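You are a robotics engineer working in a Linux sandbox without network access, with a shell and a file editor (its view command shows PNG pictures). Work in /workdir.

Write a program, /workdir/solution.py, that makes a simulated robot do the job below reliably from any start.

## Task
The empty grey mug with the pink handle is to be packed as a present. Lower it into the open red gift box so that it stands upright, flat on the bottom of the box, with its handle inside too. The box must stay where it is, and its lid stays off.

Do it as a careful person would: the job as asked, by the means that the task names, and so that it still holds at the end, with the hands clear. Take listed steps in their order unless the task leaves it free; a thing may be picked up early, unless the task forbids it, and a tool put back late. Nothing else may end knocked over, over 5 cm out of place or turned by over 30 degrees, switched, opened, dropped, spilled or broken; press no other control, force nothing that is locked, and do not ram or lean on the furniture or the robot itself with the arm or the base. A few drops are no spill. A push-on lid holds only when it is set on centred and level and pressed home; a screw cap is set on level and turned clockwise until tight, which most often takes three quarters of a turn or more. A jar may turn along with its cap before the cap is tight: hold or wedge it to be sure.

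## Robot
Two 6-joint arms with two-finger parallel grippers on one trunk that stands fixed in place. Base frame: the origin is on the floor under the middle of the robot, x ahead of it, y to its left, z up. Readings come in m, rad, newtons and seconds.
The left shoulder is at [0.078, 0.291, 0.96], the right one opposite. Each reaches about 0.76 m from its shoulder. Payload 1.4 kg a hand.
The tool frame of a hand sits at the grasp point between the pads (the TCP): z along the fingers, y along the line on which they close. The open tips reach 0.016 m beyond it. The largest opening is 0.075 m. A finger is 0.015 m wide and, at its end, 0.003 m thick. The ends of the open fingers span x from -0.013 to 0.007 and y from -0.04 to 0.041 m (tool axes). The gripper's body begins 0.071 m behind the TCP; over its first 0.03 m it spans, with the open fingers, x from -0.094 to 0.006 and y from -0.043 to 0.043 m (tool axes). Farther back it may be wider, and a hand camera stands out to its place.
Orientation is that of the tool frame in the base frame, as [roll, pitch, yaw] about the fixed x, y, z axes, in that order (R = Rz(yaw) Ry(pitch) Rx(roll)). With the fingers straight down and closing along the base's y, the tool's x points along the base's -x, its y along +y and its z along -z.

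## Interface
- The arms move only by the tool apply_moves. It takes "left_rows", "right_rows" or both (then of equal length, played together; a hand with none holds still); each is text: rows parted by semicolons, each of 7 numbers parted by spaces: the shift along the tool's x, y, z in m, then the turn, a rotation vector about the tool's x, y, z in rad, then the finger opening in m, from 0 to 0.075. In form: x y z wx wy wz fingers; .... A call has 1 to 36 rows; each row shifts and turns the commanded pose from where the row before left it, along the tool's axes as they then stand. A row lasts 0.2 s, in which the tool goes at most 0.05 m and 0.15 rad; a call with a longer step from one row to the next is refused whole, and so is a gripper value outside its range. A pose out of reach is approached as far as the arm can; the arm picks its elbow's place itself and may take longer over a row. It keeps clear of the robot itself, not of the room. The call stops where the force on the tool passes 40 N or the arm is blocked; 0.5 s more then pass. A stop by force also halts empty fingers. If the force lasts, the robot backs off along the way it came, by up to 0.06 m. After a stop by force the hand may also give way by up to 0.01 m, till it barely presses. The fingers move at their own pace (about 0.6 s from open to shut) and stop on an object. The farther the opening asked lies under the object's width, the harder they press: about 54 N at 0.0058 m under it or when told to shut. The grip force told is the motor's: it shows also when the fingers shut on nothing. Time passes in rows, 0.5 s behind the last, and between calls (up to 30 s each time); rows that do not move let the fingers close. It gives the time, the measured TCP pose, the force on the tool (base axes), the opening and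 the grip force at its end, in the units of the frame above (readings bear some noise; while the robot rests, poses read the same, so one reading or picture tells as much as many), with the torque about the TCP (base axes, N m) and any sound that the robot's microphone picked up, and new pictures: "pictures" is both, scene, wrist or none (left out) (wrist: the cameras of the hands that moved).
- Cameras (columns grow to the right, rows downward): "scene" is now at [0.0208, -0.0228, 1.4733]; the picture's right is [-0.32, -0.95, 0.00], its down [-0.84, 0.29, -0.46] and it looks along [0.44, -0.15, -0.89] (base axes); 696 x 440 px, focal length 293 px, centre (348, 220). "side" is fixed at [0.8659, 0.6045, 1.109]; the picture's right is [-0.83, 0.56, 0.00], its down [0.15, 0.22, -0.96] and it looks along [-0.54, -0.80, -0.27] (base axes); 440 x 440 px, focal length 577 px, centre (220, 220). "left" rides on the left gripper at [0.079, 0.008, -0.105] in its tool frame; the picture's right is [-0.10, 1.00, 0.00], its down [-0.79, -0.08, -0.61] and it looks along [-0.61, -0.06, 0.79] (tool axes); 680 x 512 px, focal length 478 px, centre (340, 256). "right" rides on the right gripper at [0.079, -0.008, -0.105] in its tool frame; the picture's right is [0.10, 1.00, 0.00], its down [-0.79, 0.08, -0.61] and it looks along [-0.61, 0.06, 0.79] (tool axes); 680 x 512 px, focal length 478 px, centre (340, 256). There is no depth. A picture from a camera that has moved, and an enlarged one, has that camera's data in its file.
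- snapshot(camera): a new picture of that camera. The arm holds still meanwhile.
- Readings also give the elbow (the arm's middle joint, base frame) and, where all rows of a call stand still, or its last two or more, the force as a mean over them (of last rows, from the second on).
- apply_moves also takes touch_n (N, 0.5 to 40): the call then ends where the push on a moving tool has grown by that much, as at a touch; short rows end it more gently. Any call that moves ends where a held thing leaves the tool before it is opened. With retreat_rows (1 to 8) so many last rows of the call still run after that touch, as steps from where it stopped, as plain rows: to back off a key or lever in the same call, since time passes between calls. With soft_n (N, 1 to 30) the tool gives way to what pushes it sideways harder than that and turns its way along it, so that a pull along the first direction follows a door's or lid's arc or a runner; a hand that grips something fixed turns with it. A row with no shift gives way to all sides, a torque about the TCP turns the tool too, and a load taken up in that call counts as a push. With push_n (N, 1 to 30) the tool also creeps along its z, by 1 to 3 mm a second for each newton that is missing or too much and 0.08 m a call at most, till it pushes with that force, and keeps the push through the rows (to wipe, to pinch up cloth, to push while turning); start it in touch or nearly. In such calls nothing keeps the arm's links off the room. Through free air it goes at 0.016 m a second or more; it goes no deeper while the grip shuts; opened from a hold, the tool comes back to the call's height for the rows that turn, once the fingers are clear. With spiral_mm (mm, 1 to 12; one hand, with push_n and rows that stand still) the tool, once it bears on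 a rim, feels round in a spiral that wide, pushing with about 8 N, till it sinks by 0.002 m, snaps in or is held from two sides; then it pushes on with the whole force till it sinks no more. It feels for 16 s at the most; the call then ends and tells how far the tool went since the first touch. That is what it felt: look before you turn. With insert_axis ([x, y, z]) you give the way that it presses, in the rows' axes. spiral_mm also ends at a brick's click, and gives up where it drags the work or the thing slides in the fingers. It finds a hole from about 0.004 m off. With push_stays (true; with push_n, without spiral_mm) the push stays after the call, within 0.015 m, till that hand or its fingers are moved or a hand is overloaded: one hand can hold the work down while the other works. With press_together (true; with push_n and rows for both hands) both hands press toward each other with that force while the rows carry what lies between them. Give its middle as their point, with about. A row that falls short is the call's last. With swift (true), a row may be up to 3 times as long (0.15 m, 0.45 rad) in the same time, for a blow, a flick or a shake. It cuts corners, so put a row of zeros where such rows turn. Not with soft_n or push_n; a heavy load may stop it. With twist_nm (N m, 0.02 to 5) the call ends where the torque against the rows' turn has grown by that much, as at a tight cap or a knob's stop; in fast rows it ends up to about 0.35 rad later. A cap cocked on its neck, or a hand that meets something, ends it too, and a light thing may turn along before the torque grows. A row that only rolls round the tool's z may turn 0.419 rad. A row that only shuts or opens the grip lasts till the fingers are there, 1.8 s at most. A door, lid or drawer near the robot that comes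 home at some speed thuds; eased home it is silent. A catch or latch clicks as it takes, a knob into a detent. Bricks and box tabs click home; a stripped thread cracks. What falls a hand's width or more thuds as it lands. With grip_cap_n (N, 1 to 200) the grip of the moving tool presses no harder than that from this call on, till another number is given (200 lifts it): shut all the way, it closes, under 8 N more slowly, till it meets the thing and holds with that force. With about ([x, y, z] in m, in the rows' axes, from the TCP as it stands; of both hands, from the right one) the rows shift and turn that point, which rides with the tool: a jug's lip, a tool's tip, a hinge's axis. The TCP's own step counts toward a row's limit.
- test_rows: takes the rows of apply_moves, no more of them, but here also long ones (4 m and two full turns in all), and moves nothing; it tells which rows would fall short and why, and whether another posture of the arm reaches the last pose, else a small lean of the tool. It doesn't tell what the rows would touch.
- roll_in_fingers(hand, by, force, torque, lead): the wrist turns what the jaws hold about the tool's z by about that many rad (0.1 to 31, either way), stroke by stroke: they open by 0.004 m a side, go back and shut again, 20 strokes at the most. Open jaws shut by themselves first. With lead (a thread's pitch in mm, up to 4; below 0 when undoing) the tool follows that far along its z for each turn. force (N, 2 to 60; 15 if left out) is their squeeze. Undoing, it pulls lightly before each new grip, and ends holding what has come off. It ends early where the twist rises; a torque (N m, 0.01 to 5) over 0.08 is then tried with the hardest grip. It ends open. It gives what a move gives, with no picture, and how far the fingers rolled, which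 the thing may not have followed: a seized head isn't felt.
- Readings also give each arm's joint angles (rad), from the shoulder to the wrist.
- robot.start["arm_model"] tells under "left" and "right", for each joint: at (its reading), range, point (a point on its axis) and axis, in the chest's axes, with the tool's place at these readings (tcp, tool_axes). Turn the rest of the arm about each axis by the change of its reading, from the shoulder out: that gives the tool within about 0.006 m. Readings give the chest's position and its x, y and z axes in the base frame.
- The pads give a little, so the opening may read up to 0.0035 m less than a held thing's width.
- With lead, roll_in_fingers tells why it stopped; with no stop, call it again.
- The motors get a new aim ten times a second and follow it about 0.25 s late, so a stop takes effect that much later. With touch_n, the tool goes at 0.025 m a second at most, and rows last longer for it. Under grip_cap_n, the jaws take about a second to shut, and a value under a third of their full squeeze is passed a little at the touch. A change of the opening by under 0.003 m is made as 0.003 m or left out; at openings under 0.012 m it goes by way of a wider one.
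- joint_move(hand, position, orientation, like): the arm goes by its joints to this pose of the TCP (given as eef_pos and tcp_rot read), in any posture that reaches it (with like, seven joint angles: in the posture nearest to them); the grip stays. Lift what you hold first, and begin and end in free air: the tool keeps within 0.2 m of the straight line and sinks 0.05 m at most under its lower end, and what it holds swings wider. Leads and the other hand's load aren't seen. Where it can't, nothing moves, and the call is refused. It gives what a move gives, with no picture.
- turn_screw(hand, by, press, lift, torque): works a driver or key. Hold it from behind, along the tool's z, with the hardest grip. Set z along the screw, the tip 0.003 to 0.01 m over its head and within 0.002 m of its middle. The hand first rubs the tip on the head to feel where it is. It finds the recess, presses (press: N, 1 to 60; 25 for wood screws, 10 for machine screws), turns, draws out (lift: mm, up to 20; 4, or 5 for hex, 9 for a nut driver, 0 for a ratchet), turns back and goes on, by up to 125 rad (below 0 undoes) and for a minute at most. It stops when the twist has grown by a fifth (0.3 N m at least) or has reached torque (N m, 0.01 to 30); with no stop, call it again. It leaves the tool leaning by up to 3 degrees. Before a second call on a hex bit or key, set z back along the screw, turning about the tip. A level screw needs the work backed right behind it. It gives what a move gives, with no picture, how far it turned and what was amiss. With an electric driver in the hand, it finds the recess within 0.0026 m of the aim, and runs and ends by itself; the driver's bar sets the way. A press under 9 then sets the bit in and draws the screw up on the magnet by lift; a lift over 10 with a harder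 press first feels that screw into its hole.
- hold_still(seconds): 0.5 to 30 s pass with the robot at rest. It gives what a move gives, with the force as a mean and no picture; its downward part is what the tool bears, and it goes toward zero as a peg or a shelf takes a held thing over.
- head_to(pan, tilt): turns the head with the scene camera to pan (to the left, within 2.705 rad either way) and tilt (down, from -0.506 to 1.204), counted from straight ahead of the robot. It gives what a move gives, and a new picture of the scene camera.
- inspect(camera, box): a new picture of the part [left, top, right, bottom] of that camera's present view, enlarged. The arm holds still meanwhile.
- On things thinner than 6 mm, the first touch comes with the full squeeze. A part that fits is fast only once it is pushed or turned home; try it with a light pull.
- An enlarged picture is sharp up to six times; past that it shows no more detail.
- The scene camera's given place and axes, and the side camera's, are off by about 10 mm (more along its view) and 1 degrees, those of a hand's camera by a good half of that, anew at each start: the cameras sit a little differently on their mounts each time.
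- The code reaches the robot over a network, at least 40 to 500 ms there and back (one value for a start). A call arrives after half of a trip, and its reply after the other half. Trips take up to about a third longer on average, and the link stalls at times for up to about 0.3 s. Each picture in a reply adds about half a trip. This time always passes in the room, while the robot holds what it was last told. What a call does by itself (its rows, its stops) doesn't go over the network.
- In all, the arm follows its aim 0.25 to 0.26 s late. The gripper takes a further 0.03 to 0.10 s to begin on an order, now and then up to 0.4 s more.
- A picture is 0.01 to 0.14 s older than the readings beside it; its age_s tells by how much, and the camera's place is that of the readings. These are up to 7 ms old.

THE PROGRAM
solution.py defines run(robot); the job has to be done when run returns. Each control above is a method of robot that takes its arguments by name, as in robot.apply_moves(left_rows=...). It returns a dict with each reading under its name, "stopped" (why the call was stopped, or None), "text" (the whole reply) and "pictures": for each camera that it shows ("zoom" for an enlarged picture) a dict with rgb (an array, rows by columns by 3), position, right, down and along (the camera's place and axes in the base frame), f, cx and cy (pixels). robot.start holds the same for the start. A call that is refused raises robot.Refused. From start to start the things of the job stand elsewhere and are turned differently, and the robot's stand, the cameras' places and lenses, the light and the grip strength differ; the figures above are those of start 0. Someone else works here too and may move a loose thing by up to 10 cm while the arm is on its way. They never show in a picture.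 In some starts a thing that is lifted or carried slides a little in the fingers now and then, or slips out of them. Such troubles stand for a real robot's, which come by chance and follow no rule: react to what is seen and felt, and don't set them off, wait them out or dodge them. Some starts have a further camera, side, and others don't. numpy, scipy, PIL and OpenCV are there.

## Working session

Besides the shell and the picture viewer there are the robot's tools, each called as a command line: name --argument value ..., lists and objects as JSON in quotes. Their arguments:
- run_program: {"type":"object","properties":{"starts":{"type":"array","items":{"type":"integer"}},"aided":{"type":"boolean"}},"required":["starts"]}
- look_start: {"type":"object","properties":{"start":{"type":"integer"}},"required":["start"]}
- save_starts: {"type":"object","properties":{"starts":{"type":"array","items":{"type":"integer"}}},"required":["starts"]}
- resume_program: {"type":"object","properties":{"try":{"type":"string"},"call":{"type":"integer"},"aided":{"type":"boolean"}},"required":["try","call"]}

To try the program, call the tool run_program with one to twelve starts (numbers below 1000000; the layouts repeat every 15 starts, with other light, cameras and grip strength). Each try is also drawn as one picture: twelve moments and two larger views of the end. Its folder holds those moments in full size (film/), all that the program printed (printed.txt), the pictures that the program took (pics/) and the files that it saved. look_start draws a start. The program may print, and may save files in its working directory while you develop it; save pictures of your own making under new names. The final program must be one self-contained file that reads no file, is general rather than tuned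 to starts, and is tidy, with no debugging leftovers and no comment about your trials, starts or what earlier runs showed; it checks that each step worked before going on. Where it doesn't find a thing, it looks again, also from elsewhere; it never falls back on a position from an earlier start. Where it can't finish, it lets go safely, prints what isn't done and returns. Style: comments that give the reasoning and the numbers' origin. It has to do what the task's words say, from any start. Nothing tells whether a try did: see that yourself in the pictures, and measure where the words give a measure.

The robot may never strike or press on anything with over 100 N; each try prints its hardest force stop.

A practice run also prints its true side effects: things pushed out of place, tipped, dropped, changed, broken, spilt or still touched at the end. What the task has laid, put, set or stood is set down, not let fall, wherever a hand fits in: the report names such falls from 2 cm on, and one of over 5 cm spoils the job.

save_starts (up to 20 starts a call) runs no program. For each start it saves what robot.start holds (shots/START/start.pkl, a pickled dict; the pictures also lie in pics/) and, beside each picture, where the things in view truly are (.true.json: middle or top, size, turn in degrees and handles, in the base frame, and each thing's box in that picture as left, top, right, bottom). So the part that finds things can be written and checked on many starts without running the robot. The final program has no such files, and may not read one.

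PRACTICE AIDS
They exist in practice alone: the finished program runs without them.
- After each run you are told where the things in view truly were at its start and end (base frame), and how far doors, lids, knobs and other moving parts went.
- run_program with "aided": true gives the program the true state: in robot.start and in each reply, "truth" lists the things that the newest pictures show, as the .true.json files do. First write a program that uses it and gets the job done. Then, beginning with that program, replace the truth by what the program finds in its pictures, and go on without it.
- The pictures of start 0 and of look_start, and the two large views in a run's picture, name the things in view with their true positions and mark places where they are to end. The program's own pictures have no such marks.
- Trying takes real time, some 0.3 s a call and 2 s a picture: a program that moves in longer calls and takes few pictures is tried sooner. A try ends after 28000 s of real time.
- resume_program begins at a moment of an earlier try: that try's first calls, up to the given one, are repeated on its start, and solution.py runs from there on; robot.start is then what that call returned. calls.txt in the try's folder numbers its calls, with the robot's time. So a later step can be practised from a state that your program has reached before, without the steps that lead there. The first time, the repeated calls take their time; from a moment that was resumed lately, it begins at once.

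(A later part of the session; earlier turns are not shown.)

```bash
cd /workdir && cat src/30_arm.py src/40_plan.py
```

```text
# ---------------------------------------------------------------------------
# The arms.  All goals are true poses, in the frame that the head camera sets;
# each arm keeps how its true pose differs from its reading.
# ---------------------------------------------------------------------------
OPEN = 0.075
POINTING_DOWN = np.diag([-1.0, 1.0, -1.0])
JOINT_STIFFNESS = (80.0, 80.0, 10.0)    # N m/rad of shoulder, elbow and wrist, from their sag under a load


class Trouble(Exception):
    """A step did not work as planned."""


def tool_axes(azimuth, tilt):
    """Fingers `tilt` from straight down towards `azimuth`, closing level across that way."""
    return turn(azimuth * UP) @ turn((0, -tilt, 0)) @ POINTING_DOWN


def between(a, b, share):
    return Pose(a.p + share * (b.p - a.p), turn(share * turn_vector(b.R @ a.R.T)) @ a.R)


class Link:
    """The robot, with its newest readings."""

    def __init__(self, robot):
        self.robot, self.now = robot, dict(robot.start)

    def call(self, name, **arguments):
        try:
            reply = getattr(self.robot, name)(**arguments)
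        except self.robot.Refused as refusal:
            raise Trouble("%s was refused (%s)" % (name, refusal))
        self.now.update(reply)
        return reply

    def picture(self, camera):
        return Picture(self.call("snapshot", camera=camera)["pictures"][camera])


class Arm:
    def __init__(self, link, side):
        self.link, self.side = link, side
        self.sign = 1 if side == "left" else -1
        self.opening = OPEN
        self.mount = None               # the camera in the tool frame
        self.forget()
        start = link.robot.start
        model = start["arm_model"][side]
        base, shoulder, _, elbow, wrist, swivel, roll = np.array(model["point"]) + start["chest position"]
        tool = Pose(np.add(model["tcp"], start["chest position"]), np.array(model["tool_axes"]).T)
        self.base = np.r_[base[:2], shoulder[2]]
        self.shoulder_out = np.linalg.norm(shoulder - self.base)
        self.upper, self.fore = np.linalg.norm(elbow - shoulder), np.linalg.norm(wrist - elbow)
        # The last two axes cross in one point, which lies in the arm's upright plane.
        axes = np.array(model["axis"][5:7]).T
        cross = swivel + axes[:, 0] * np.linalg.lstsq(axes, roll - swivel, rcond=None)[0][0]
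        self.cross, self.neck = tool.inward(cross), np.linalg.norm(cross - wrist)

    def reading(self):
        now = self.link.now
        return Pose(now[self.side + "_eef_pos"],
                    Rotation.from_euler("xyz", now[self.side + "_tcp_rot"]).as_matrix())

    def pose(self):
        return (self.reading() @ self.twist).shifted(self.offset)

    def as_read(self, pose):
        return pose.shifted(-self.offset) @ self.twist.inv()

    def width(self):
        return self.link.now[self.side + "_grip_width"]

    def joints_at(self, reading):
        """Shoulder and wrist joint for this tool pose, and the unit vector along the neck."""
        cross = reading.outward(self.cross)
        out = level(cross - self.base)
        neck = unit(out * (out @ reading.R[:, 2]) + UP * reading.R[2, 2])
        return self.base + self.shoulder_out * out, cross - self.neck * neck, neck

    def spare_reach(self, pose):
        """How far (m) the arm could stretch beyond this pose; below zero if it can't get there."""
        reading = self.as_read(pose)
        shoulder, wrist, neck = self.joints_at(reading)
        span = np.linalg.norm(wrist - shoulder)
        spare = self.upper + self.fore - span
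        if spare > 0:
            fold = np.arccos(np.clip((span ** 2 + self.fore ** 2 - self.upper ** 2) / (2 * span * self.fore), -1, 1))
            forearm = np.arcsin((wrist[2] - shoulder[2]) / span) - fold
            out = level(wrist - self.base)
            bend = forearm - np.arctan2(neck[2], neck @ out)
            swivel, roll = neck @ reading.R[:, 2], np.cross(np.cross(UP, out), neck) @ reading.R[:, 0]
            # The wrist's stops are at -74 and 102 degrees of bend, 88 of swivel and 118 of roll.
            if not -60 * DEG < bend < 86 * DEG or swivel < np.cos(72 * DEG) or roll < np.cos(104 * DEG):
                return -0.01
        return spare

    def screens(self, girth=0.022):
        """What this arm hides from the other cameras, with links of this half width."""
        shoulder, wrist, _ = self.joints_at(self.reading())
        elbow, joint = np.array(self.link.now[self.side + "_elbow"]), block(*[(-girth, girth)] * 3)
        links = [solid(np.vstack([joint + end, joint + elbow])) for end in (wrist, shoulder)]
        return [(self.pose(), hand_solids(self.width()) + [solid(STALK), solid(HOUSING)]),
                (upright(np.zeros(3), 0), links)]

    def rows(self, goals, step, opening):
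        """Rows from where the tool is read to be through these goals, in straight lines."""
        rows, here = [], self.reading()
        for goal in goals:
            goal = self.as_read(goal)
            swing = turn_vector(here.R.T @ goal.R)
            count = int(max(np.linalg.norm(goal.p - here.p) / step, np.linalg.norm(swing) / (3 * step))) + 1
            for i in range(count):
                shift = (goal.p - here.p) / count @ between(here, goal, i / count).R
                rows.append(" ".join("%.5f" % v for v in (*shift, *swing / count, opening)))
            here = goal
        return rows

    def play(self, rows, feeling=False):
        for i in range(0, len(rows), 36):
            stopped = self.link.call("apply_moves", **{self.side + "_rows": "; ".join(rows[i:i + 36])})["stopped"]
            if stopped and not (feeling and "force" in stopped):
                raise Trouble("the %s arm was stopped (%s)" % (self.side, stopped))

    def move(self, *goals, step=0.035, feeling=False):
        """Go through the goals, `step` m a row.  While `feeling` for a touch, a stop by force is no trouble."""
        self.play(self.rows(goals, step, self.opening), feeling)

    def settle(self, goal, within=0.002, tries=3):
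        """The soft joints come to rest some mm off: make up for that."""
        for _ in range(tries):
            here = self.pose()
            if np.linalg.norm(goal.p - here.p) < within and np.linalg.norm(turn_vector(goal.R @ here.R.T)) < DEG:
                break
            self.move(goal, step=0.01)

    def braced(self, goal, weight, at):
        """The goal to ask for so that the arm ends at `goal` while it takes up `weight` (N,
        below zero to give it off) that hangs at the point `at`."""
        shoulder, wrist, _ = self.joints_at(self.reading())
        axis = np.cross(level(wrist - self.base), UP)
        shift, swing = np.zeros(3), np.zeros(3)
        for joint, stiffness in zip((shoulder, self.link.now[self.side + "_elbow"], wrist), JOINT_STIFFNESS):
            bend = axis * (np.cross(at - joint, weight * UP) @ axis) / stiffness
            shift, swing = shift + np.cross(bend, goal.p - joint), swing + bend
        return Pose(goal.p + shift, turn(swing) @ goal.R)

    def grip(self, opening):
        self.opening = opening
        self.play(["0 0 0 0 0 0 %.4f" % opening] * 3)

    def measure_mount(self):
        """The dark fingers vanish against anything dark: then turn to another background."""
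        parked, fits = self.pose(), []
        for swing in (0, 0.4, -0.3):
            if swing:
                self.move(parked.turned(self.sign * swing * UP, parked.p))
            picture = self.link.picture(self.side)
            fits.append(find_mount(picture, self.reading().inv() @ picture.told, self.width()))
            if fits[-1][0] > 0.85:
                break
        self.mount = max(fits, key=lambda found: found[0])[1]

    def camera(self, doubts, screens):
        """A new picture of the hand's camera, expected where the hand is believed to be."""
        picture = self.link.picture(self.side)
        return Camera(self.pose() @ self.mount, doubts, [picture], screens,
                      own=(self.mount.inv(), hand_solids(self.width())))

    def learn(self, seen, in_hand):
        """Something that rides at `in_hand` was seen at `seen`: that tells where the hand is.
        Its error is kept as a turn at the wrist, which rides along, and a shift, which doesn't."""
        reading, true = self.reading(), seen @ in_hand.inv()
        self.twist = upright(np.zeros(3), 0).turned(turn_vector(reading.R.T @ true.R), self.cross)
        self.offset = true.p - (reading @ self.twist).p

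    def forget(self):
        self.twist, self.offset = upright(np.zeros(3), 0), np.zeros(3)

    def azimuth_to(self, point):
        return np.arctan2(point[1] - self.base[1], point[0] - self.base[0])

    def poised(self, point):
        """Over this point and clear of all things, with the wrist far from its stops."""
        return Pose(np.r_[point[:2], TABLE_Z + 0.22], tool_axes(self.azimuth_to(point), 45 * DEG))

    def park(self, wider=0.0):
        """Beside the head camera's view of the table, with the light floor behind the open fingers."""
        goal = Pose((0.23 - 0.6 * wider, self.sign * (0.45 + wider), 1.0), tool_axes(self.sign * 1.45, 0))
        if np.linalg.norm(self.pose().p - goal.p) > 0.04:
            self.opening = OPEN
            self.move(goal)


# ---------------------------------------------------------------------------
# Planning.  The mug is wider than the hand opens, so it is pinched by its wall.
# The arms reach it only with the hand tilted; the fingers then close across the
# arm's direction, on the mug's left or right side, which also leaves the hand
# above the box.  How the hand is turned at each end sets the handle into a
# corner of the box, the only place where it has room to spare.
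# ---------------------------------------------------------------------------
FINGER_TIP = np.array([0.0065, 0, 0.017])       # the lowest point of a tilted pad
APPROACH_OPENING = 0.045            # 20 mm of play on each side of the wall
RELEASE_OPENING = 0.020             # 5 mm a side more than a pinch reads
CARRY_HEIGHT = BOX_H + 0.036        # of the mug's foot: clears the box after a slide in the fingers
LOW_HEIGHT = 0.025                  # of the foot, while the mug is only moved across the table
TILTS = np.arange(20, 69, 4) * DEG  # beyond that the palm comes down to the box's rim
SWINGS = np.arange(-32, 33, 4) * DEG            # of the hand, away from its arm's own direction
NO_WAY = 1000.0                     # the cost of what can't be done
# At full stretch the arm shakes and sinks as it moves.  A plan keeps more reach in hand than
# is asked once the hand's true place is known, so that a small surprise doesn't overthrow it.
PLANNED_SPARE, LEAST_SPARE = 0.016, 0.008


def grip_on(side, tilt):
    """The tool's pose on a mug whose x is the hand's azimuth; `side` is 1 on its left."""
    # The pad spans a chord of the wall.  Deeper than this, the chord is so long that the
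    # pinch wedges itself loose; and it pushes the mug unless its middle is abreast of the axis.
    depth = np.interp(tilt / DEG, (36, 52, 68), (0.030, 0.023, 0.017))
    ahead = (depth * np.tan(tilt) - 0.012 * np.cos(tilt) + 0.001) / 2
    R = tool_axes(0, tilt)
    return Pose((ahead, side * MUG_BORE, MUG_H - depth) - R @ FINGER_TIP, R)


def hand_azimuth(tool):
    pointing = tool.R[:, 2] - tool.R[:, 0]          # at any tilt, one of the two points ahead
    return np.arctan2(pointing[1], pointing[0])


def approach_poses(held, mount):
    """The way to this grip, in the mug's frame: where the hand stands off, where its camera
    looks from close by, just over the wall, and on it."""
    grasp = held.inv()
    over = grasp.shifted((MUG_H + 0.022 - grasp.outward(FINGER_TIP)[2]) * UP)
    back = -heading(hand_azimuth(over))
    # The camera has to see the rim as an oval, so from 35 mm above it and not looking up.
    dip = max(np.arccos(-over.R[2, 2]) - 56 * DEG, 4 * DEG)
    close_by = over.turned(dip * over.R[:, 1], over.p).shifted(0.02 * back - 0.025 * level(over.p))
    close_by = close_by.shifted(max(MUG_H + 0.035 - (close_by @ mount).p[2], 0) * UP)
    return close_by.shifted(0.09 * back + 0.022 * UP), close_by, over, grasp


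def finger_points(opening):
    """The backs of both fingers along their two edges, in the tool frame."""
    behind = np.linspace(-0.017, 0.05, 14)
    thickness = np.interp(behind, (-0.017, 0.0097, 0.0217, 0.05), (0.002, 0.0067, 0.012, 0.025))
    far_edge = np.interp(behind, (-0.017, -0.0078, 0.0097, 0.05), (-0.004, -0.0131, -0.0245, -0.06))
    return np.vstack([np.c_[x, side * (opening / 2 + thickness), -behind]
                      for x in (np.full(14, 0.0075), far_edge) for side in (-1, 1)])


# The lowest parts of a tilted hand behind its fingers: the camera and the palm's front edge.
HAND_POINTS = np.vstack([block((0.076, 0.089, 0.102), (-0.022, 0, 0.022), (-0.135, -0.109)),
                         block((0.012,), (-0.05, -0.025, 0, 0.025, 0.05), (-0.055, -0.095))])
HANDLE_POINTS = handle_line(np.linspace(0, 6, 19))[0]
MUG_POINTS = np.vstack([MUG_R * heading(np.arange(0, 360, 7.5) * DEG)]
                       + [HANDLE_POINTS + HANDLE_TUBE * heading(a * DEG) for a in range(-90, 91, 45)])


def gap_to_box(points, box):
    """How far the nearest of these points stays from the outside of the box."""
    local = box.inward(points)
    return np.maximum(abs(local[:, :2]).max(1) - BOX_OUT, local[:, 2] - BOX_H).min()


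def lowered_points(held):
    """All that goes below the box's rim, in the frame of a mug held at `held`."""
    fingers = held.inward(finger_points(RELEASE_OPENING))
    return np.vstack([MUG_POINTS, fingers[fingers[:, 2] < BOX_H - BOX_FLOOR + 0.005]])


def seat(box, yaw, points):
    """Where a mug with this yaw stands best in the box, and the play it then has each way."""
    flat = (points @ turn((yaw - box.yaw) * UP).T)[:, :2]
    low, high = flat.min(0), flat.max(0)
    return upright(box.outward(np.r_[-(low + high) / 2, BOX_FLOOR]), yaw), BOX_ROOM - (high - low).max() / 2


def shortfall(value, least, ample):
    """The cost of a margin: none from `ample` on, 10 at `least`, no way under that."""
    return NO_WAY if value < least else 10 * max(0.0, (ample - value) / (ample - least)) ** 2


def reach_cost(arm, tool, lift, least=PLANNED_SPARE):
    return shortfall(min(arm.spare_reach(tool), arm.spare_reach(tool.shifted(lift * UP))), least, 0.045)


def swing_cost(swing):
    """Turned sideways, the camera behind the hand comes near whatever stands beside."""
    return (swing / (20 * DEG)) ** 2


def tilt_cost(tilt):
    """A steep hand pinches deeper and keeps its camera high."""
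    return (max(tilt - 36 * DEG, 0) / (9 * DEG)) ** 2


def best_seat(arm, held, box, lift=CARRY_HEIGHT, least_spare=PLANNED_SPARE):
    """The cheapest way to stand a mug held like this in the box: (cost, the mug's pose)."""
    points = lowered_points(held)
    straight = arm.azimuth_to(box.p) - hand_azimuth(held.inv())
    best = (NO_WAY, None)
    for swing in SWINGS:
        mug, play = seat(box, straight + swing, points)
        cost = swing_cost(swing) + 2 * shortfall(play, 0.005, 0.014)
        if cost < best[0]:
            tool = mug @ held.inv()
            cost += (reach_cost(arm, tool, lift, least_spare)
                     + shortfall(gap_to_box(tool.outward(HAND_POINTS), box), 0.008, 0.02))
            if cost < best[0]:
                best = (cost, mug)
    return best


def grasps(arms, mug, box, lift):
    """All ways to take the mug and raise it by `lift`, cheapest first: (cost, arm, held)."""
    found, fingers = [], finger_points(APPROACH_OPENING)
    for arm, side, tilt, swing in itertools.product(arms, (-1, 1), TILTS, SWINGS):
        tool = upright(mug.p, arm.azimuth_to(mug.p) + swing) @ grip_on(side, tilt)
        # A hand on the mug's outer side hides less from the head.
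        cost = swing_cost(swing) + tilt_cost(tilt) + (side != arm.sign) + reach_cost(arm, tool, lift)
        if cost < NO_WAY:
            held = tool.inv() @ mug
            to_handle = np.linalg.norm(held.outward(HANDLE_POINTS)[:, None] - fingers, axis=2).min()
            hand = tool.outward(np.vstack([fingers, HAND_POINTS]))
            cost += shortfall(to_handle - HANDLE_TUBE, 0.008, 0.018) + shortfall(gap_to_box(hand, box), 0.008, 0.025)
            if cost < NO_WAY:
                found.append((cost, arm, held))
    return sorted(found, key=lambda way: way[0])


def best_packing(arms, mug, box):
    """The cheapest way to take the mug and stand it in the box: (cost, arm, held)."""
    best = (NO_WAY, None, None)
    for cost, arm, held in grasps(arms, mug, box, CARRY_HEIGHT):
        if cost >= best[0]:
            break
        cost += best_seat(arm, held, box)[0]
        if cost < best[0]:
            best = (cost, arm, held)
    return best


def staging_places(arms, mug, box, table):
    """The five best free places for the mug: within easy reach of the arm nearest the box."""
    packer = min(arms, key=lambda arm: np.linalg.norm(arm.base - box.p))
    places, found = table.free_places(place_of(mug)), []
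    # Within 0.52 m the arm reaches with ease; within 0.18 m of the box the hand has little room.
    cost = (np.maximum(np.linalg.norm((places - packer.base)[:, :2], axis=1), 0.52)
            + 2 * np.maximum(0.18 - np.linalg.norm(places - box.p, axis=1), 0)
            + 0.15 * np.linalg.norm(places - place_of(mug), axis=1))
    for place in places[np.argsort(cost)]:
        if all(np.linalg.norm(place - other) >= 0.035 for other in found):
            found.append(place)
    return found[:5]


def best_staging(arms, mug, box, table):
    """The cheapest way to stand the mug somewhere else and pack it from there:
    (cost of both, arm, held, the mug's new pose)."""
    best, takes = (NO_WAY, None, None, None), grasps(arms, mug, box, LOW_HEIGHT)
    for place, swing in itertools.product(staging_places(arms, mug, box, table), (0, -20 * DEG, 20 * DEG)):
        moves = []
        for cost, arm, held in takes[:40]:
            staged = upright(place, arm.azimuth_to(place) + swing - hand_azimuth(held.inv()))
            moves.append((cost + swing_cost(swing) + reach_cost(arm, staged @ held.inv(), LOW_HEIGHT)
                          + passing_cost(held, mug, staged, box), arm, held, staged))
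        cost, arm, held, staged = min(moves, key=lambda move: move[0], default=best)
        if 0.5 * cost < best[0] and cost < NO_WAY:      # half: a low carry asks less of the grip
            cost = 0.5 * cost + best_packing(arms, staged, box)[0]
            if cost < best[0]:
                best = (cost, arm, held, staged)
    return best


def passing_cost(held, start, end, box):
    """For how near mug and hand come to the box on a low way between these poses of the mug."""
    points = np.vstack([MUG_POINTS, held.inward(np.vstack([finger_points(RELEASE_OPENING), HAND_POINTS]))])
    gap = min(gap_to_box(between(start, end, share).outward(points), box) for share in (0.25, 0.5, 0.75, 1))
    return shortfall(gap, 0.012, 0.03)


def rising_place(arm, held, mug, box, table):
    """Where the mug is best raised to go over the box's rim; up to there it is carried low.
    Held off its middle, a mug that slips swings towards the pinch and lands about its own
    radius that way, so that side needs room too: 5 cm to the box, the table's edge and all else."""
    aside, best = MUG_R * level(held.inv().p), (NO_WAY, None)
    for place in [mug.p, *table.free_places(mug.p)]:
        pose = upright(place, mug.yaw + arm.azimuth_to(place) - arm.azimuth_to(mug.p))
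        gaps = np.array([gap_to_box(pose.outward(np.vstack([MUG_POINTS, MUG_POINTS + aside])), box),
                         table.room_at(pose.outward(aside)) - MUG_R])
        # A centimetre costs 1 on the high way, 0.4 on the low way, and 3 where room is missing.
        cost = 100 * (np.linalg.norm(place - box.p) + 0.4 * np.linalg.norm(place - mug.p)
                      + 3 * np.maximum(0.05 - gaps, 0).sum())
        if cost < best[0]:
            cost += 2 * reach_cost(arm, pose @ held.inv(), CARRY_HEIGHT, LEAST_SPARE)
            cost += 0 if place is mug.p else 2 * passing_cost(held, mug, pose, box)
            if cost < best[0]:
                best = (cost, pose)
    if best[1] is None:
        raise Trouble("held like this, the mug can't be raised over the box's rim")
    return best[1]


def spread(corners):
    """Points all through the block with these corners, under 25 mm apart."""
    return block(*[np.linspace(a, b, int((b - a) / 0.025) + 2) for a, b in zip(corners.min(0), corners.max(0))])


WHOLE_HAND = np.vstack([finger_points(APPROACH_OPENING), *map(spread, (PALM, WRIST, STALK, HOUSING))])
WHOLE_MUG = np.vstack([MUG_POINTS, MUG_R * heading(np.arange(0, 360, 15) * DEG) + MUG_H * UP])


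def crowding_cost(arm, tool, load, box, table):
    """For a hand that works low and on its side, with these points of its load: for how near
    it comes to its limits, the box, the table, and the other things, which are up to 55 mm high."""
    cost = shortfall(arm.spare_reach(tool), PLANNED_SPARE, 0.045)
    if cost >= NO_WAY:
        return cost
    wrist = arm.joints_at(tool)[1] + block(*[(-0.035, 0, 0.035)] * 3)
    points = np.vstack([tool.outward(WHOLE_HAND), wrist, *load])
    heights = points[:, 2] - TABLE_Z
    return (cost + shortfall(gap_to_box(points, box), 0.004, 0.03) + shortfall(heights.min(), 0.008, 0.025)
            + shortfall(np.maximum(table.room_at(points), heights - 0.055).min(), -0.001, 0.015))


def righting_way(mug, stood):
    """The poses through which a lying mug is turned about its middle, with 25 mm of air under
    its corners, and brought over the place where it is to stand."""
    start, end = mug.shifted(0.05 * UP) @ MUG_MIDDLE, stood.shifted(0.04 * UP) @ MUG_MIDDLE
    return [between(start, end, share) @ MUG_MIDDLE.inv() for share in np.linspace(0, 1, 5)]


def best_righting(arms, mug, box, table):
    """The cheapest way to stand a lying mug up: (cost, arm, held, the mug's new pose).  It is the
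    usual pinch, at the top of the wall or so far round from it that the hand comes from above."""
    takes, top = [], np.arctan2(mug.R[2, 1], mug.R[2, 0])
    for arm, side, tilt, roll in itertools.product(arms, (-1, 1), TILTS[::2], np.arange(0, 76, 15) * DEG):
        held = (upright(np.zeros(3), top - side * (90 * DEG + roll)) @ grip_on(side, tilt)).inv()
        cost = tilt_cost(tilt) + max(crowding_cost(arm, mug @ pose, [], box, table)
                                     for pose in approach_poses(held, arm.mount))
        takes.append((cost, arm, held))
    best, places = (NO_WAY, None, None, None), staging_places(arms, mug, box, table) + [place_of(mug)]
    for cost, arm, held in sorted(takes, key=lambda way: way[0]):
        if cost >= best[0]:
            break
        for (rank, place), swing in itertools.product(enumerate(places), (0, -25 * DEG, 25 * DEG)):
            stood = upright(place, arm.azimuth_to(place) + swing - hand_azimuth(held.inv()))
            total = cost + rank + swing_cost(swing) + max(
                crowding_cost(arm, pose @ held.inv(), [pose.outward(WHOLE_MUG)], box, table)
                for pose in righting_way(mug, stood))
            if total < best[0]:
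                best = (total, arm, held, stood)
    return best


def lookout(arm, target, head):
    """Where this arm holds its camera to see the target from as far beside the head as it can,
    or None."""
    best, heads_view = (0, None), unit(target - head)
    # Look through the middle of the open fingers, 15 mm past their tips.
    gap = unit(np.array([0.0, 0.0, 0.032]) - arm.mount.p)
    ahead = tool_axes(0, 0) @ gap
    for azimuth, slope, distance in itertools.product(np.arange(-120, 121, 6) * DEG, np.arange(16, 41, 8) * DEG,
                                                      np.arange(0.4, 0.8, 0.04)):
        R = tool_axes(azimuth, 90 * DEG - slope - np.arctan2(ahead[0], -ahead[2]))
        view = R @ gap
        tool = Pose(target - distance * view - R @ arm.mount.p, R)
        merit = np.linalg.norm(np.cross(view, heads_view)) / distance
        if (merit > best[0] and arm.sign * np.cross(view, heads_view)[2] > 0
                and abs(wrap(azimuth - arm.azimuth_to(tool.p))) < 70 * DEG
                and tool.p[2] > TABLE_Z + 0.21 and 0.045 < arm.spare_reach(tool) < 0.3):
            best = (merit, tool)
    return best[1]
```

```bash
cd /workdir && cat src/50_job.py
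```

```text
# ---------------------------------------------------------------------------
# The job.
# ---------------------------------------------------------------------------
MUG_WEIGHT = 3.4                    # N, from the force readings with and without it
HEAD_VIEWS = [(-0.1, 0.87, 0.0), (-0.5, 0.8, 0.1), (0.35, 0.8, 0.1)]     # pan, tilt, arms wider by
COMFORTABLE = 14.0                  # a plan up to this cost is carried out as it is
ROUNDS = 12
# Heights of the foot over the box's floor at which the mug is measured and centred again.
CHECK_HEIGHTS = (BOX_H + 0.02, BOX_H + 0.002, 0.06, 0.022)
# How the mug may have swung in the fingers, the least first.
LEANS = [np.zeros(3)] + [ring * 5 * DEG * heading(k * 60 * DEG / ring) for ring in (1, 2, 3) for k in range(6 * ring)]


def still(thing):
    """The thing as something to measure a camera by."""
    return Body(thing, doubt(FIXED, FIXED), thing.marks, thing.solids)


def fallen(mug):
    return mug.lean > 60 * DEG


def find_camera(camera, thing, reach):
    """Put a hand's camera where it sees the thing as its picture shows it, which may be `reach` m
    beside where it is expected.  Returns how well it fits."""
    middle, metres, radians = thing.outward(thing.middle), camera.doubt[0], camera.doubt[3]

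    def seeds():
        lock_on(camera, thing, camera, reach, along_sight(
            camera, thing, np.linspace(-3, 3, 9) * metres, np.linspace(-1.5, 1.5, 5) * radians))
        yield
        # Locking on leaves the direction from which the thing is seen as it was.
        locked = camera.pose()
        for orbit in np.vstack([k * radians * heading(np.arange(4) * 90 * DEG) for k in (0.75, 1.5)]):
            camera.put(locked.turned(locked.R @ orbit, middle))
            yield

    # Mug and box show about 100 marks; a fit that has lost the mug's rim shows under 40.
    return best_fit([camera], [thing], seeds(), np.minimum(NARROWING, reach / 4), fewest=60)


def find_held(cameras, mug, box):
    """Put the held mug where the cameras see it: near where the hand should have it, or else
    up to 3 cm away and swung in the fingers.  Returns how well it fits."""
    def seeds():
        for reach, leans, tries in ((0.009, LEANS[:7], 3), (0.03, LEANS, 5)):
            body = Body(mug.expected, mug.doubt, body_marks, [MUG_SOLID])
            for pose in likely_poses(cameras, body, reach, leans, [box])[:tries]:
                body.put(pose)
                fit(cameras, [box, body], NARROWING[2:6])
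                yaw, pink = handle_yaw(cameras, body, [box], 36 * DEG)
                mug.put(body @ upright(np.zeros(3), yaw if pink > 3 else 0.0))
                yield
            mug.doubt = mug.doubt * 3

    return best_fit(cameras, [box, mug], seeds(), NARROWING[2:], fewest=20)


class Job:
    def __init__(self, robot):
        self.link = Link(robot)
        self.arms = [Arm(self.link, side) for side in ("left", "right")]
        self.eye = self.wide = None     # the head camera's fitted pose and its whole view
        self.box = self.mug = None
        self.arm = self.held = None     # the arm at work and the mug's pose in its hand
        self.holding = False
        self.stagings = self.returns = 0    # moves across the table so far; attempts to put the mug back
        self.watcher = None             # the other arm, while its camera looks on

    # --- the head camera ---------------------------------------------------
    def zoom(self, point, radius):
        middle = self.wide.project(self.eye, point)
        half = radius * self.wide.f / np.linalg.norm(point - self.eye.p)
        low = np.clip(middle - half, 0, self.wide.size - 20)
        high = np.clip(middle + half, low + 20, self.wide.size)
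        reply = self.link.call("inspect", camera="scene", box=[int(v) for v in (*low, *high)])
        return Picture(reply["pictures"]["zoom"])

    def head(self, *pictures, doubts=doubt(FIXED, FIXED), **masking):
        return Camera(self.eye, doubts, pictures, [s for arm in self.arms for s in arm.screens(**masking)])

    def look_at_both(self, mug):
        return self.zoom((mug.p + self.box.p) / 2 + 0.05 * UP, np.linalg.norm(mug.p - self.box.p) / 2 + 0.1)

    def check_unmoved(self, picture, name, thing, other):
        """Someone may have moved the thing since the survey.  Only what the arms can't hide counts."""
        share, count = agreement(self.head(picture, girth=0.055), thing, [other])
        if share < 0.35 and count > 40:
            raise Trouble("the %s is no longer where it was" % name)

    def find_box(self):
        """The box and an enlarged picture of it, or None twice."""
        known = [self.box.pose()] if self.box else []
        for guess in known + box_guesses(self.eye, self.wide, TABLE_Z):
            camera = self.head(self.zoom(guess.p + 0.05 * UP, 0.13))
            box = box_body(guess, [0.03, 0.03, 0.015, 0.02, 0.02, 0.3])
            lock_on(camera, box, box, 0.02)
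            fit([camera], [box], (0.01, 0.008) + NARROWING)
            share, count = agreement(camera, box)
            if share > 0.65 and count > 60:
                return box, camera.pictures[0]
        return None, None

    def find_mug(self, box, box_picture):
        """The mug, in the box or on the table, and an enlarged picture of it, or None twice."""
        for guess in [None] + mug_guesses(self.eye, self.wide, TABLE_Z, standing_outline):
            camera = self.head(box_picture if guess is None else self.zoom(guess.p + 0.05 * UP, 0.1))
            mug = Body(guess or box.shifted(BOX_FLOOR * UP), [0.03, 0.03, 0.015, 0.02, 0.02, FIXED],
                       body_marks, [MUG_SOLID])
            lock_on(camera, mug, mug, 0.03, others=[box])
            fit([camera], [mug, still(box)], (0.006,) + NARROWING)
            share, count = agreement(camera, mug, [box])
            if share > 0.7 and count > 75:
                yaw, pink = handle_yaw([camera], mug, [box])
                if pink > 1 or guess is None:       # the pen pot has the mug's size, but no handle
                    return mug_body(mug @ upright(np.zeros(3), yaw), mug.doubt), camera.pictures[0]
        return self.find_fallen_mug(box)

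    def find_fallen_mug(self, box):
        """The same for a mug that has slipped and lies on the table."""
        for guess in mug_guesses(self.eye, self.wide, TABLE_Z, lying_outline):
            camera, fits = self.head(self.zoom(guess.p + MUG_R * UP, 0.11)), []
            mug = Body(guess, [0.03, 0.03, 0.015, 0.02, 0.02, 0.3], lying_marks, [MUG_SOLID], MUG_MIDDLE.p)
            for directions in np.arange(0, 360, 7.5).reshape(8, 6) * DEG:
                lock_on(camera, mug, mug, 0.03, [lying(guess.p, direction) for direction in directions], [box])
                mug.expected = mug.pose()
                fit([camera], [mug, still(box)], (0.006,) + NARROWING)
                fits.append((*agreement(camera, mug, [box]), mug.pose()))
            share, count, pose = max(fits, key=lambda found: found[0] * (found[1] > 50))
            if share > 0.75 and count > 50:
                ways = [lying((pose @ MUG_MIDDLE).p - MUG_R * UP, np.arctan2(pose.R[1, 2], pose.R[0, 2]), side)
                        for side in (-1, 1)]
                # The handle is on the side that faces the head only if it shows there.
                far, near = sorted(ways, key=lambda way: way.R[:, 0] @ (self.eye.p - way.p))
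                mug.put(near if handle_yaw([camera], near, [box], 9 * DEG)[1] > 2 else far)
                return mug, camera.pictures[0]
        return None, None

    def survey(self):
        """Find box and mug, with the arms out of the way.  That both stand level also
        corrects the head camera's told pose, which is good to 10 mm and a degree."""
        for pan, tilt, wider in HEAD_VIEWS:
            for arm in self.arms:
                arm.park(wider)
                if arm.mount is None:
                    arm.measure_mount()
            self.wide = Picture(self.link.call("head_to", pan=pan, tilt=tilt)["pictures"]["scene"])
            self.eye = self.wide.told
            box, box_picture = self.find_box()
            mug, mug_picture = self.find_mug(box, box_picture) if box else (None, None)
            if mug:
                break
        else:
            raise Trouble("I can't find the mug standing, or lying on the table" if box else "I can't find the box")
        box.expected, box.doubt = upright(np.r_[box.p[:2], TABLE_Z], box.yaw), standing(0.05, 0.0005, 0.5)
        mug.expected, mug.doubt = upright(np.r_[mug.p[:2], TABLE_Z], mug.yaw), standing(0.05, 0.0005, 0.5)
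        if fallen(mug):
            mug.expected = Pose(np.r_[mug.p[:2], TABLE_Z + MUG_R], mug.R)
        elif abs(box.inward(mug.p)[:2]).max() < BOX_OUT + MUG_R - 0.01:     # in the box, it may not be flat
            mug.expected, mug.doubt = mug.expected.shifted(BOX_FLOOR * UP), [0.05, 0.05, 0.01, 0.1, 0.1, 0.5]
        camera = self.head(*{id(p): p for p in (box_picture, mug_picture)}.values(), doubts=doubt(0.01, DEG))
        fit([camera], [box, mug])
        self.eye, self.box, self.mug = camera.pose(), box, mug

    def packed(self):
        """Does the mug stand upright on the box's floor?  One camera tells its height to 7 mm.
        The handle is then inside too: caught on the rim, it tips the mug or holds it 40 mm up."""
        mug = self.box.inv() @ self.mug
        return mug.lean < 4 * DEG and mug.p[2] < BOX_FLOOR + 0.015 and abs(mug.p[:2]).max() < BOX_ROOM - MUG_R + 0.008

    # --- taking the mug ----------------------------------------------------
    def locate_hand(self, reach, doubts, pivot=None):
        """Find the hand from the mug in its camera.  Tells whether that worked."""
        camera = self.arm.camera(doubts, [(self.box, BOX_SOLIDS), (self.mug, [HANDLE_SOLID])])
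        camera.pivot = pivot
        mug = Body(self.mug, doubt(FIXED, FIXED), lying_marks if fallen(self.mug) else body_marks)
        if find_camera(camera, mug, reach) < 0.72:
            return False
        self.arm.learn(camera.pose(), self.arm.mount)
        return True

    def way_to_grip(self):
        return [self.mug @ pose for pose in approach_poses(self.held, self.arm.mount)]

    def approach(self, arm, held):
        """Come near the mug's wall for this grip, and find out where the hand really is."""
        self.arm, self.held, arm.opening = arm, held, APPROACH_OPENING
        stand_off, close_by, over, _ = self.way_to_grip()
        if fallen(self.mug):            # the wrist has far to roll: do that high up
            arm.move(arm.poised(stand_off.p), stand_off.shifted(0.11 * UP))
        arm.move(stand_off.shifted(0.06 * UP), stand_off)
        picture = self.look_at_both(self.mug)
        self.check_unmoved(picture, "mug", self.mug, self.box)
        self.check_unmoved(picture, "box", self.box, self.mug)
        # The readings can be 35 mm and 7 degrees off, enough to lose the mug from the picture's edge.
        if not self.locate_hand(0.05, doubt(0.015, 4 * DEG)):
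            arm.move(stand_off.turned(14 * DEG * over.R[:, 1], stand_off.p))
            if not self.locate_hand(0.06, doubt(0.015, 5 * DEG)):
                arm.forget()
                raise Trouble("the hand's camera doesn't find the mug")
            arm.move(stand_off)
            self.locate_hand(0.03, doubt(0.008, 2 * DEG))
        # A round mug looks the same from all sides: the hand may still be turned about the
        # spot where it saw the mug.  That shows once it has moved.
        spot = arm.pose().inv() @ self.mug @ upright(MUG_H * UP, 0)
        arm.move(stand_off, close_by, step=0.02)
        if not self.locate_hand(0.02, [0.002] * 3 + [0.5 * DEG, 0.5 * DEG, 4 * DEG], arm.pose() @ spot):
            raise Trouble("the mug is no longer under the hand")
        if arm.spare_reach(over) < LEAST_SPARE:
            raise Trouble("the arm doesn't reach the mug for this grip")

    def take(self):
        arm, axis, (over, grasp) = self.arm, self.mug.R[:, 2], self.way_to_grip()[2:]
        arm.settle(over)
        arm.move(grasp, step=0.01)
        arm.settle(grasp, tries=4)
        if (arm.pose().p - grasp.p) @ axis > 0.006 or np.linalg.norm(arm.pose().p - grasp.p) > 0.011:
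            raise Trouble("the fingers don't get down over the mug's wall")
        arm.grip(0.0)
        for higher in (0.002, 0.004):
            if arm.width() > 0.0096:    # the pads sit askew or too deep, and would work loose
                arm.grip(RELEASE_OPENING)
                arm.settle(grasp.shifted(higher * axis), within=0.0015)
                arm.grip(0.0)
        self.held, self.holding, self.returns = arm.pose().inv() @ self.mug, True, 0
        self.check_grip()

    def check_grip(self):
        if not 0.002 < self.arm.width() < 0.016:    # flat pads on the curved 4 mm wall read 4 to 12 mm
            raise Trouble("the fingers don't hold the mug's wall")

    def in_hand(self):
        return self.arm.pose() @ self.held

    def lift(self):
        """Off the table: without bracing, the weight would bend the arm and drag the mug by 2 cm."""
        arm = self.arm
        arm.move(arm.braced(arm.pose().shifted(0.025 * UP), MUG_WEIGHT, self.in_hand().p), step=0.008)

    def carry(self, mug):
        """Up to this pose's height, then across.  The arm is never sent down first: its
        joints would then rest on their friction and sink by up to 2 cm on the way."""
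        for _ in range(4):
            short = mug.p[2] - self.in_hand().p[2]
            if short > 0.003:
                self.arm.move(self.arm.pose().shifted(short * UP), step=0.015)
            self.check_grip()
            if mug.p[2] - self.in_hand().p[2] < 0.005:
                break
        else:
            raise Trouble("the arm doesn't get the mug high enough")
        self.arm.move(mug.shifted(max(self.in_hand().p[2] - mug.p[2], 0) * UP) @ self.held.inv(), step=0.018)
        self.check_grip()

    # --- watching the held mug ---------------------------------------------
    def post_watcher(self):
        """The head can't tell near from far to a few mm; the free hand's camera, from the side, can."""
        watcher = next(arm for arm in self.arms if arm is not self.arm)
        post = lookout(watcher, self.box.p + 0.11 * UP, self.eye.p)
        if post is None:
            return
        self.watcher = watcher
        for reach in (0.1, 0.02):       # the first look shows how far off the hand points
            watcher.move(post)
            camera = watcher.camera(doubt(0.015, 4 * DEG), self.arm.screens() + [(self.in_hand(), [MUG_SOLID])])
            if find_camera(camera, still(self.box), reach) < 0.65:
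                watcher.forget()
                raise Trouble("the free hand's camera doesn't find the box")
            watcher.learn(camera.pose(), watcher.mount)

    def watch(self):
        """Measure the held mug and the box, and from the mug, where the hand is."""
        mug = mug_body(self.in_hand(), doubt(0.006, 3 * DEG))
        box = box_body(self.box, standing(0.005, FIXED, 2 * DEG))
        cameras = [self.head(self.look_at_both(mug))]
        if self.watcher:
            cameras.append(self.watcher.camera(doubt(0.003, 0.5 * DEG), self.arm.screens()))
        if find_held(cameras, mug, box) < 0.55:
            raise Trouble("I can't see the mug in the hand")
        self.check_unmoved(cameras[0].pictures[0], "box", box, mug)
        # The hand's camera has told how the hand is turned, so a turn of the mug is a swing
        # in the fingers; a shift of the pinched spot is put down to the arm.
        hand = Pose(mug.outward(self.held.inv().p), self.arm.pose().R)
        self.box, self.held = box, hand.inv() @ mug
        self.arm.learn(mug, self.held)

    # --- setting it down ---------------------------------------------------
    def steer(self, mug):
        """Bring the held mug to this pose, up or down in short steps that each mend the last."""
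        arm, goal, stalls = self.arm, mug @ self.held.inv(), 0
        while abs(above := arm.pose().p[2] - goal.p[2]) > 0.012:
            arm.move(goal.shifted((above - np.copysign(0.012, above)) * UP), step=0.006)
            stalls = stalls + 1 if abs(arm.pose().p[2] - goal.p[2]) > abs(above) - 0.003 else 0
            if stalls > 3:                          # friction accounts for 25 mm of lost travel at most
                raise Trouble("something is in the mug's way")
        arm.settle(goal, within=0.0015, tries=4)
        self.check_grip()

    def set_down(self, mug, highest):
        """Feel for the ground, which is `highest` over this pose at most, hand the weight over
        to it, and let go."""
        arm, goal, stalls = self.arm, mug @ self.held.inv(), 0
        for _ in range(40):
            height = arm.pose().p[2] - goal.p[2]
            arm.move(goal.shifted((height - 0.005) * UP), step=0.005, feeling=True)
            stalls = stalls + 1 if arm.pose().p[2] - goal.p[2] > height - 0.0015 else 0
            if stalls >= (2 if height < 0.008 else 7):
                break
        else:
            raise Trouble("I feel no ground under the mug")
        if height > highest:
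            raise Trouble("something stops the mug on its way down")
        # Two stalled steps have given off a third of the weight; with most of the rest
        # off too, the arm doesn't spring up when the fingers open.
        rest = goal.shifted((arm.pose().p[2] - goal.p[2]) * UP)
        arm.move(arm.braced(rest, -0.5 * MUG_WEIGHT, mug.p), step=0.005)
        self.let_go()

    def let_go(self):
        self.arm.grip(RELEASE_OPENING)
        self.holding = False
        self.arm.move(self.arm.pose().shifted(0.06 * self.mug.R[:, 2]), step=0.01)

    def choose_yaw(self, lift):
        cost, mug = best_seat(self.arm, self.held, self.box, lift, LEAST_SPARE)
        if cost >= NO_WAY:
            raise Trouble("held like this, the mug doesn't go into the box")
        return mug.yaw

    def pack(self, arm, held, table):
        self.approach(arm, held)
        yaw = self.choose_yaw(CARRY_HEIGHT)
        beside = rising_place(arm, held, self.mug, self.box, table)
        self.take()
        self.lift()
        if np.linalg.norm(beside.p - self.mug.p) > 0.01:
            self.carry(beside.shifted(LOW_HEIGHT * UP))
        goal = seat(self.box, yaw, lowered_points(self.held))[0]
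        self.carry(goal.shifted((CARRY_HEIGHT - BOX_FLOOR) * UP))
        self.post_watcher()
        self.watch()
        yaw = self.choose_yaw(CHECK_HEIGHTS[0])
        for height in CHECK_HEIGHTS:
            for leeway in (1, 1, 1.5, 2):   # a half-hidden mug measures less well: then less must do
                goal, play = seat(self.box, yaw, lowered_points(self.held))
                self.steer(goal.shifted(height * UP))
                self.watch()
                mug, points = self.box.inv() @ self.in_hand(), lowered_points(self.held)
                if (BOX_ROOM - abs(mug.outward(points)[:, :2]).max() > min(0.008, 0.6 * play) / leeway
                        and mug.lean < 3 * DEG * leeway):
                    break
            else:
                raise Trouble("the mug won't stay centred over the box")
        self.set_down(seat(self.box, yaw, points)[0], 0.015)

    def stage(self, arm, held, staged):
        """Stand the mug where it can be packed from."""
        self.approach(arm, held)
        if reach_cost(arm, staged @ held.inv(), LOW_HEIGHT, LEAST_SPARE) >= NO_WAY:
            raise Trouble("held like this, the mug doesn't get to a better place")
        self.take()
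        self.lift()
        self.carry(staged.shifted(LOW_HEIGHT * UP))
        self.set_down(staged, 0.035)
        self.stagings += 1

    def stand_up(self, arm, held, stood):
        """Take the mug that lies on its side, turn it upright in the air, and stand it on the table."""
        self.approach(arm, held)
        self.take()
        self.lift()
        way = righting_way(self.mug, stood)
        self.carry(way[0])
        arm.move(*[pose @ self.held.inv() for pose in way[1:]], step=0.018)
        self.mug = stood
        self.check_grip()
        self.set_down(stood, np.inf)

    # --- all together ------------------------------------------------------
    def put_back(self):
        """Stand the mug where it was taken from or, if that fails thrice, on what is under it."""
        here, self.returns = self.in_hand(), self.returns + 1
        below = upright(np.r_[here.p[:2], TABLE_Z], here.yaw)
        if self.returns > 3:
            return self.set_down(below, np.inf)
        if np.linalg.norm((here.p - self.mug.p)[:2]) > 0.02:
            height = LOW_HEIGHT
            if passing_cost(self.held, self.mug, below, self.box) >= NO_WAY:
                height = CARRY_HEIGHT
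                if here.p[2] < TABLE_Z + BOX_H:
                    self.steer(here.shifted((TABLE_Z + BOX_H - here.p[2]) * UP))
            self.carry(self.mug.shifted(max(height, self.in_hand().p[2] - TABLE_Z + 0.01) * UP))
        if self.in_hand().p[2] > self.mug.p[2] + 0.03:
            self.steer(self.mug.shifted(0.02 * UP))
        self.set_down(self.mug, np.inf)

    def withdraw(self):
        """Both hands empty, then up, back and away from the things."""
        if self.watcher:
            self.watcher.park()
            self.watcher = None
        if self.holding and self.arm.width() > 0.002:
            self.put_back()
        if self.arm:
            self.holding, self.arm.opening = False, max(self.arm.opening, RELEASE_OPENING)
            hand = self.arm.pose()
            if fallen(self.mug):        # out of its opening first, and the wrist unrolled last
                hand = hand.shifted(np.clip(MUG_H + 0.03 - self.mug.inward(hand.p)[2], 0, 0.06) * self.mug.R[:, 2])
                self.arm.move(hand, hand.shifted(0.11 * UP), self.arm.poised(hand.p), step=0.02)
                hand = self.arm.pose()
            clear = hand.shifted(max(TABLE_Z + MUG_H + 0.045 - hand.p[2], 0) * UP)
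            self.arm.move(clear, step=0.01)
            self.arm.move(clear.shifted(-0.1 * level(hand.p - self.arm.base) + 0.06 * UP))
            self.arm.park()
            self.arm = None

    def advance(self):
        """Pack the mug or, if that would stretch the arm or cramp the hand, move it to a better place."""
        table = TableMap(self.head(self.zoom(place_of(self.mug), TableMap.SPAN)), self.mug, self.box)
        if fallen(self.mug):
            cost, *righting = best_righting(self.arms, self.mug, self.box, table)
            if cost >= NO_WAY:
                raise Trouble("the mug lies where neither arm can stand it up")
            return self.stand_up(*righting)
        cost, arm, held = best_packing(self.arms, self.mug, self.box)
        if cost > COMFORTABLE:
            staged_cost, *staging = best_staging(self.arms, self.mug, self.box, table)
            if staged_cost + 3 + 8 * self.stagings < min(cost, NO_WAY):     # each move must pay better
                return self.stage(*staging)
        if cost >= NO_WAY:
            raise Trouble("neither arm can take the mug and reach the box with it")
        self.pack(arm, held, table)


def run(robot):
    job, reasons, home = Job(robot), ["it doesn't stand in the box"], None
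    for rounds_left in range(ROUNDS, -1, -1):
        try:
            job.withdraw()
            job.survey()
            home = home or job.box.pose()
            if job.packed():
                print("Done: the mug stands in the box, handle inside, and the hands are clear.")
                shift = np.linalg.norm(job.box.p - home.p)
                if shift > 0.015:       # two surveys differ by up to half of that
                    print("But the box is %.0f mm from where it stood at first." % (1000 * shift))
                return
            if rounds_left:
                job.advance()
        except Trouble as trouble:
            reasons.append(str(trouble))
            if job.arm is None and reasons[-3:] == [reasons[-1]] * 3:     # with nothing touched, nothing will change
                break
            print("Starting over: %s." % trouble)
    print("Not done: the mug is not packed (%s)." % reasons[-1])
```

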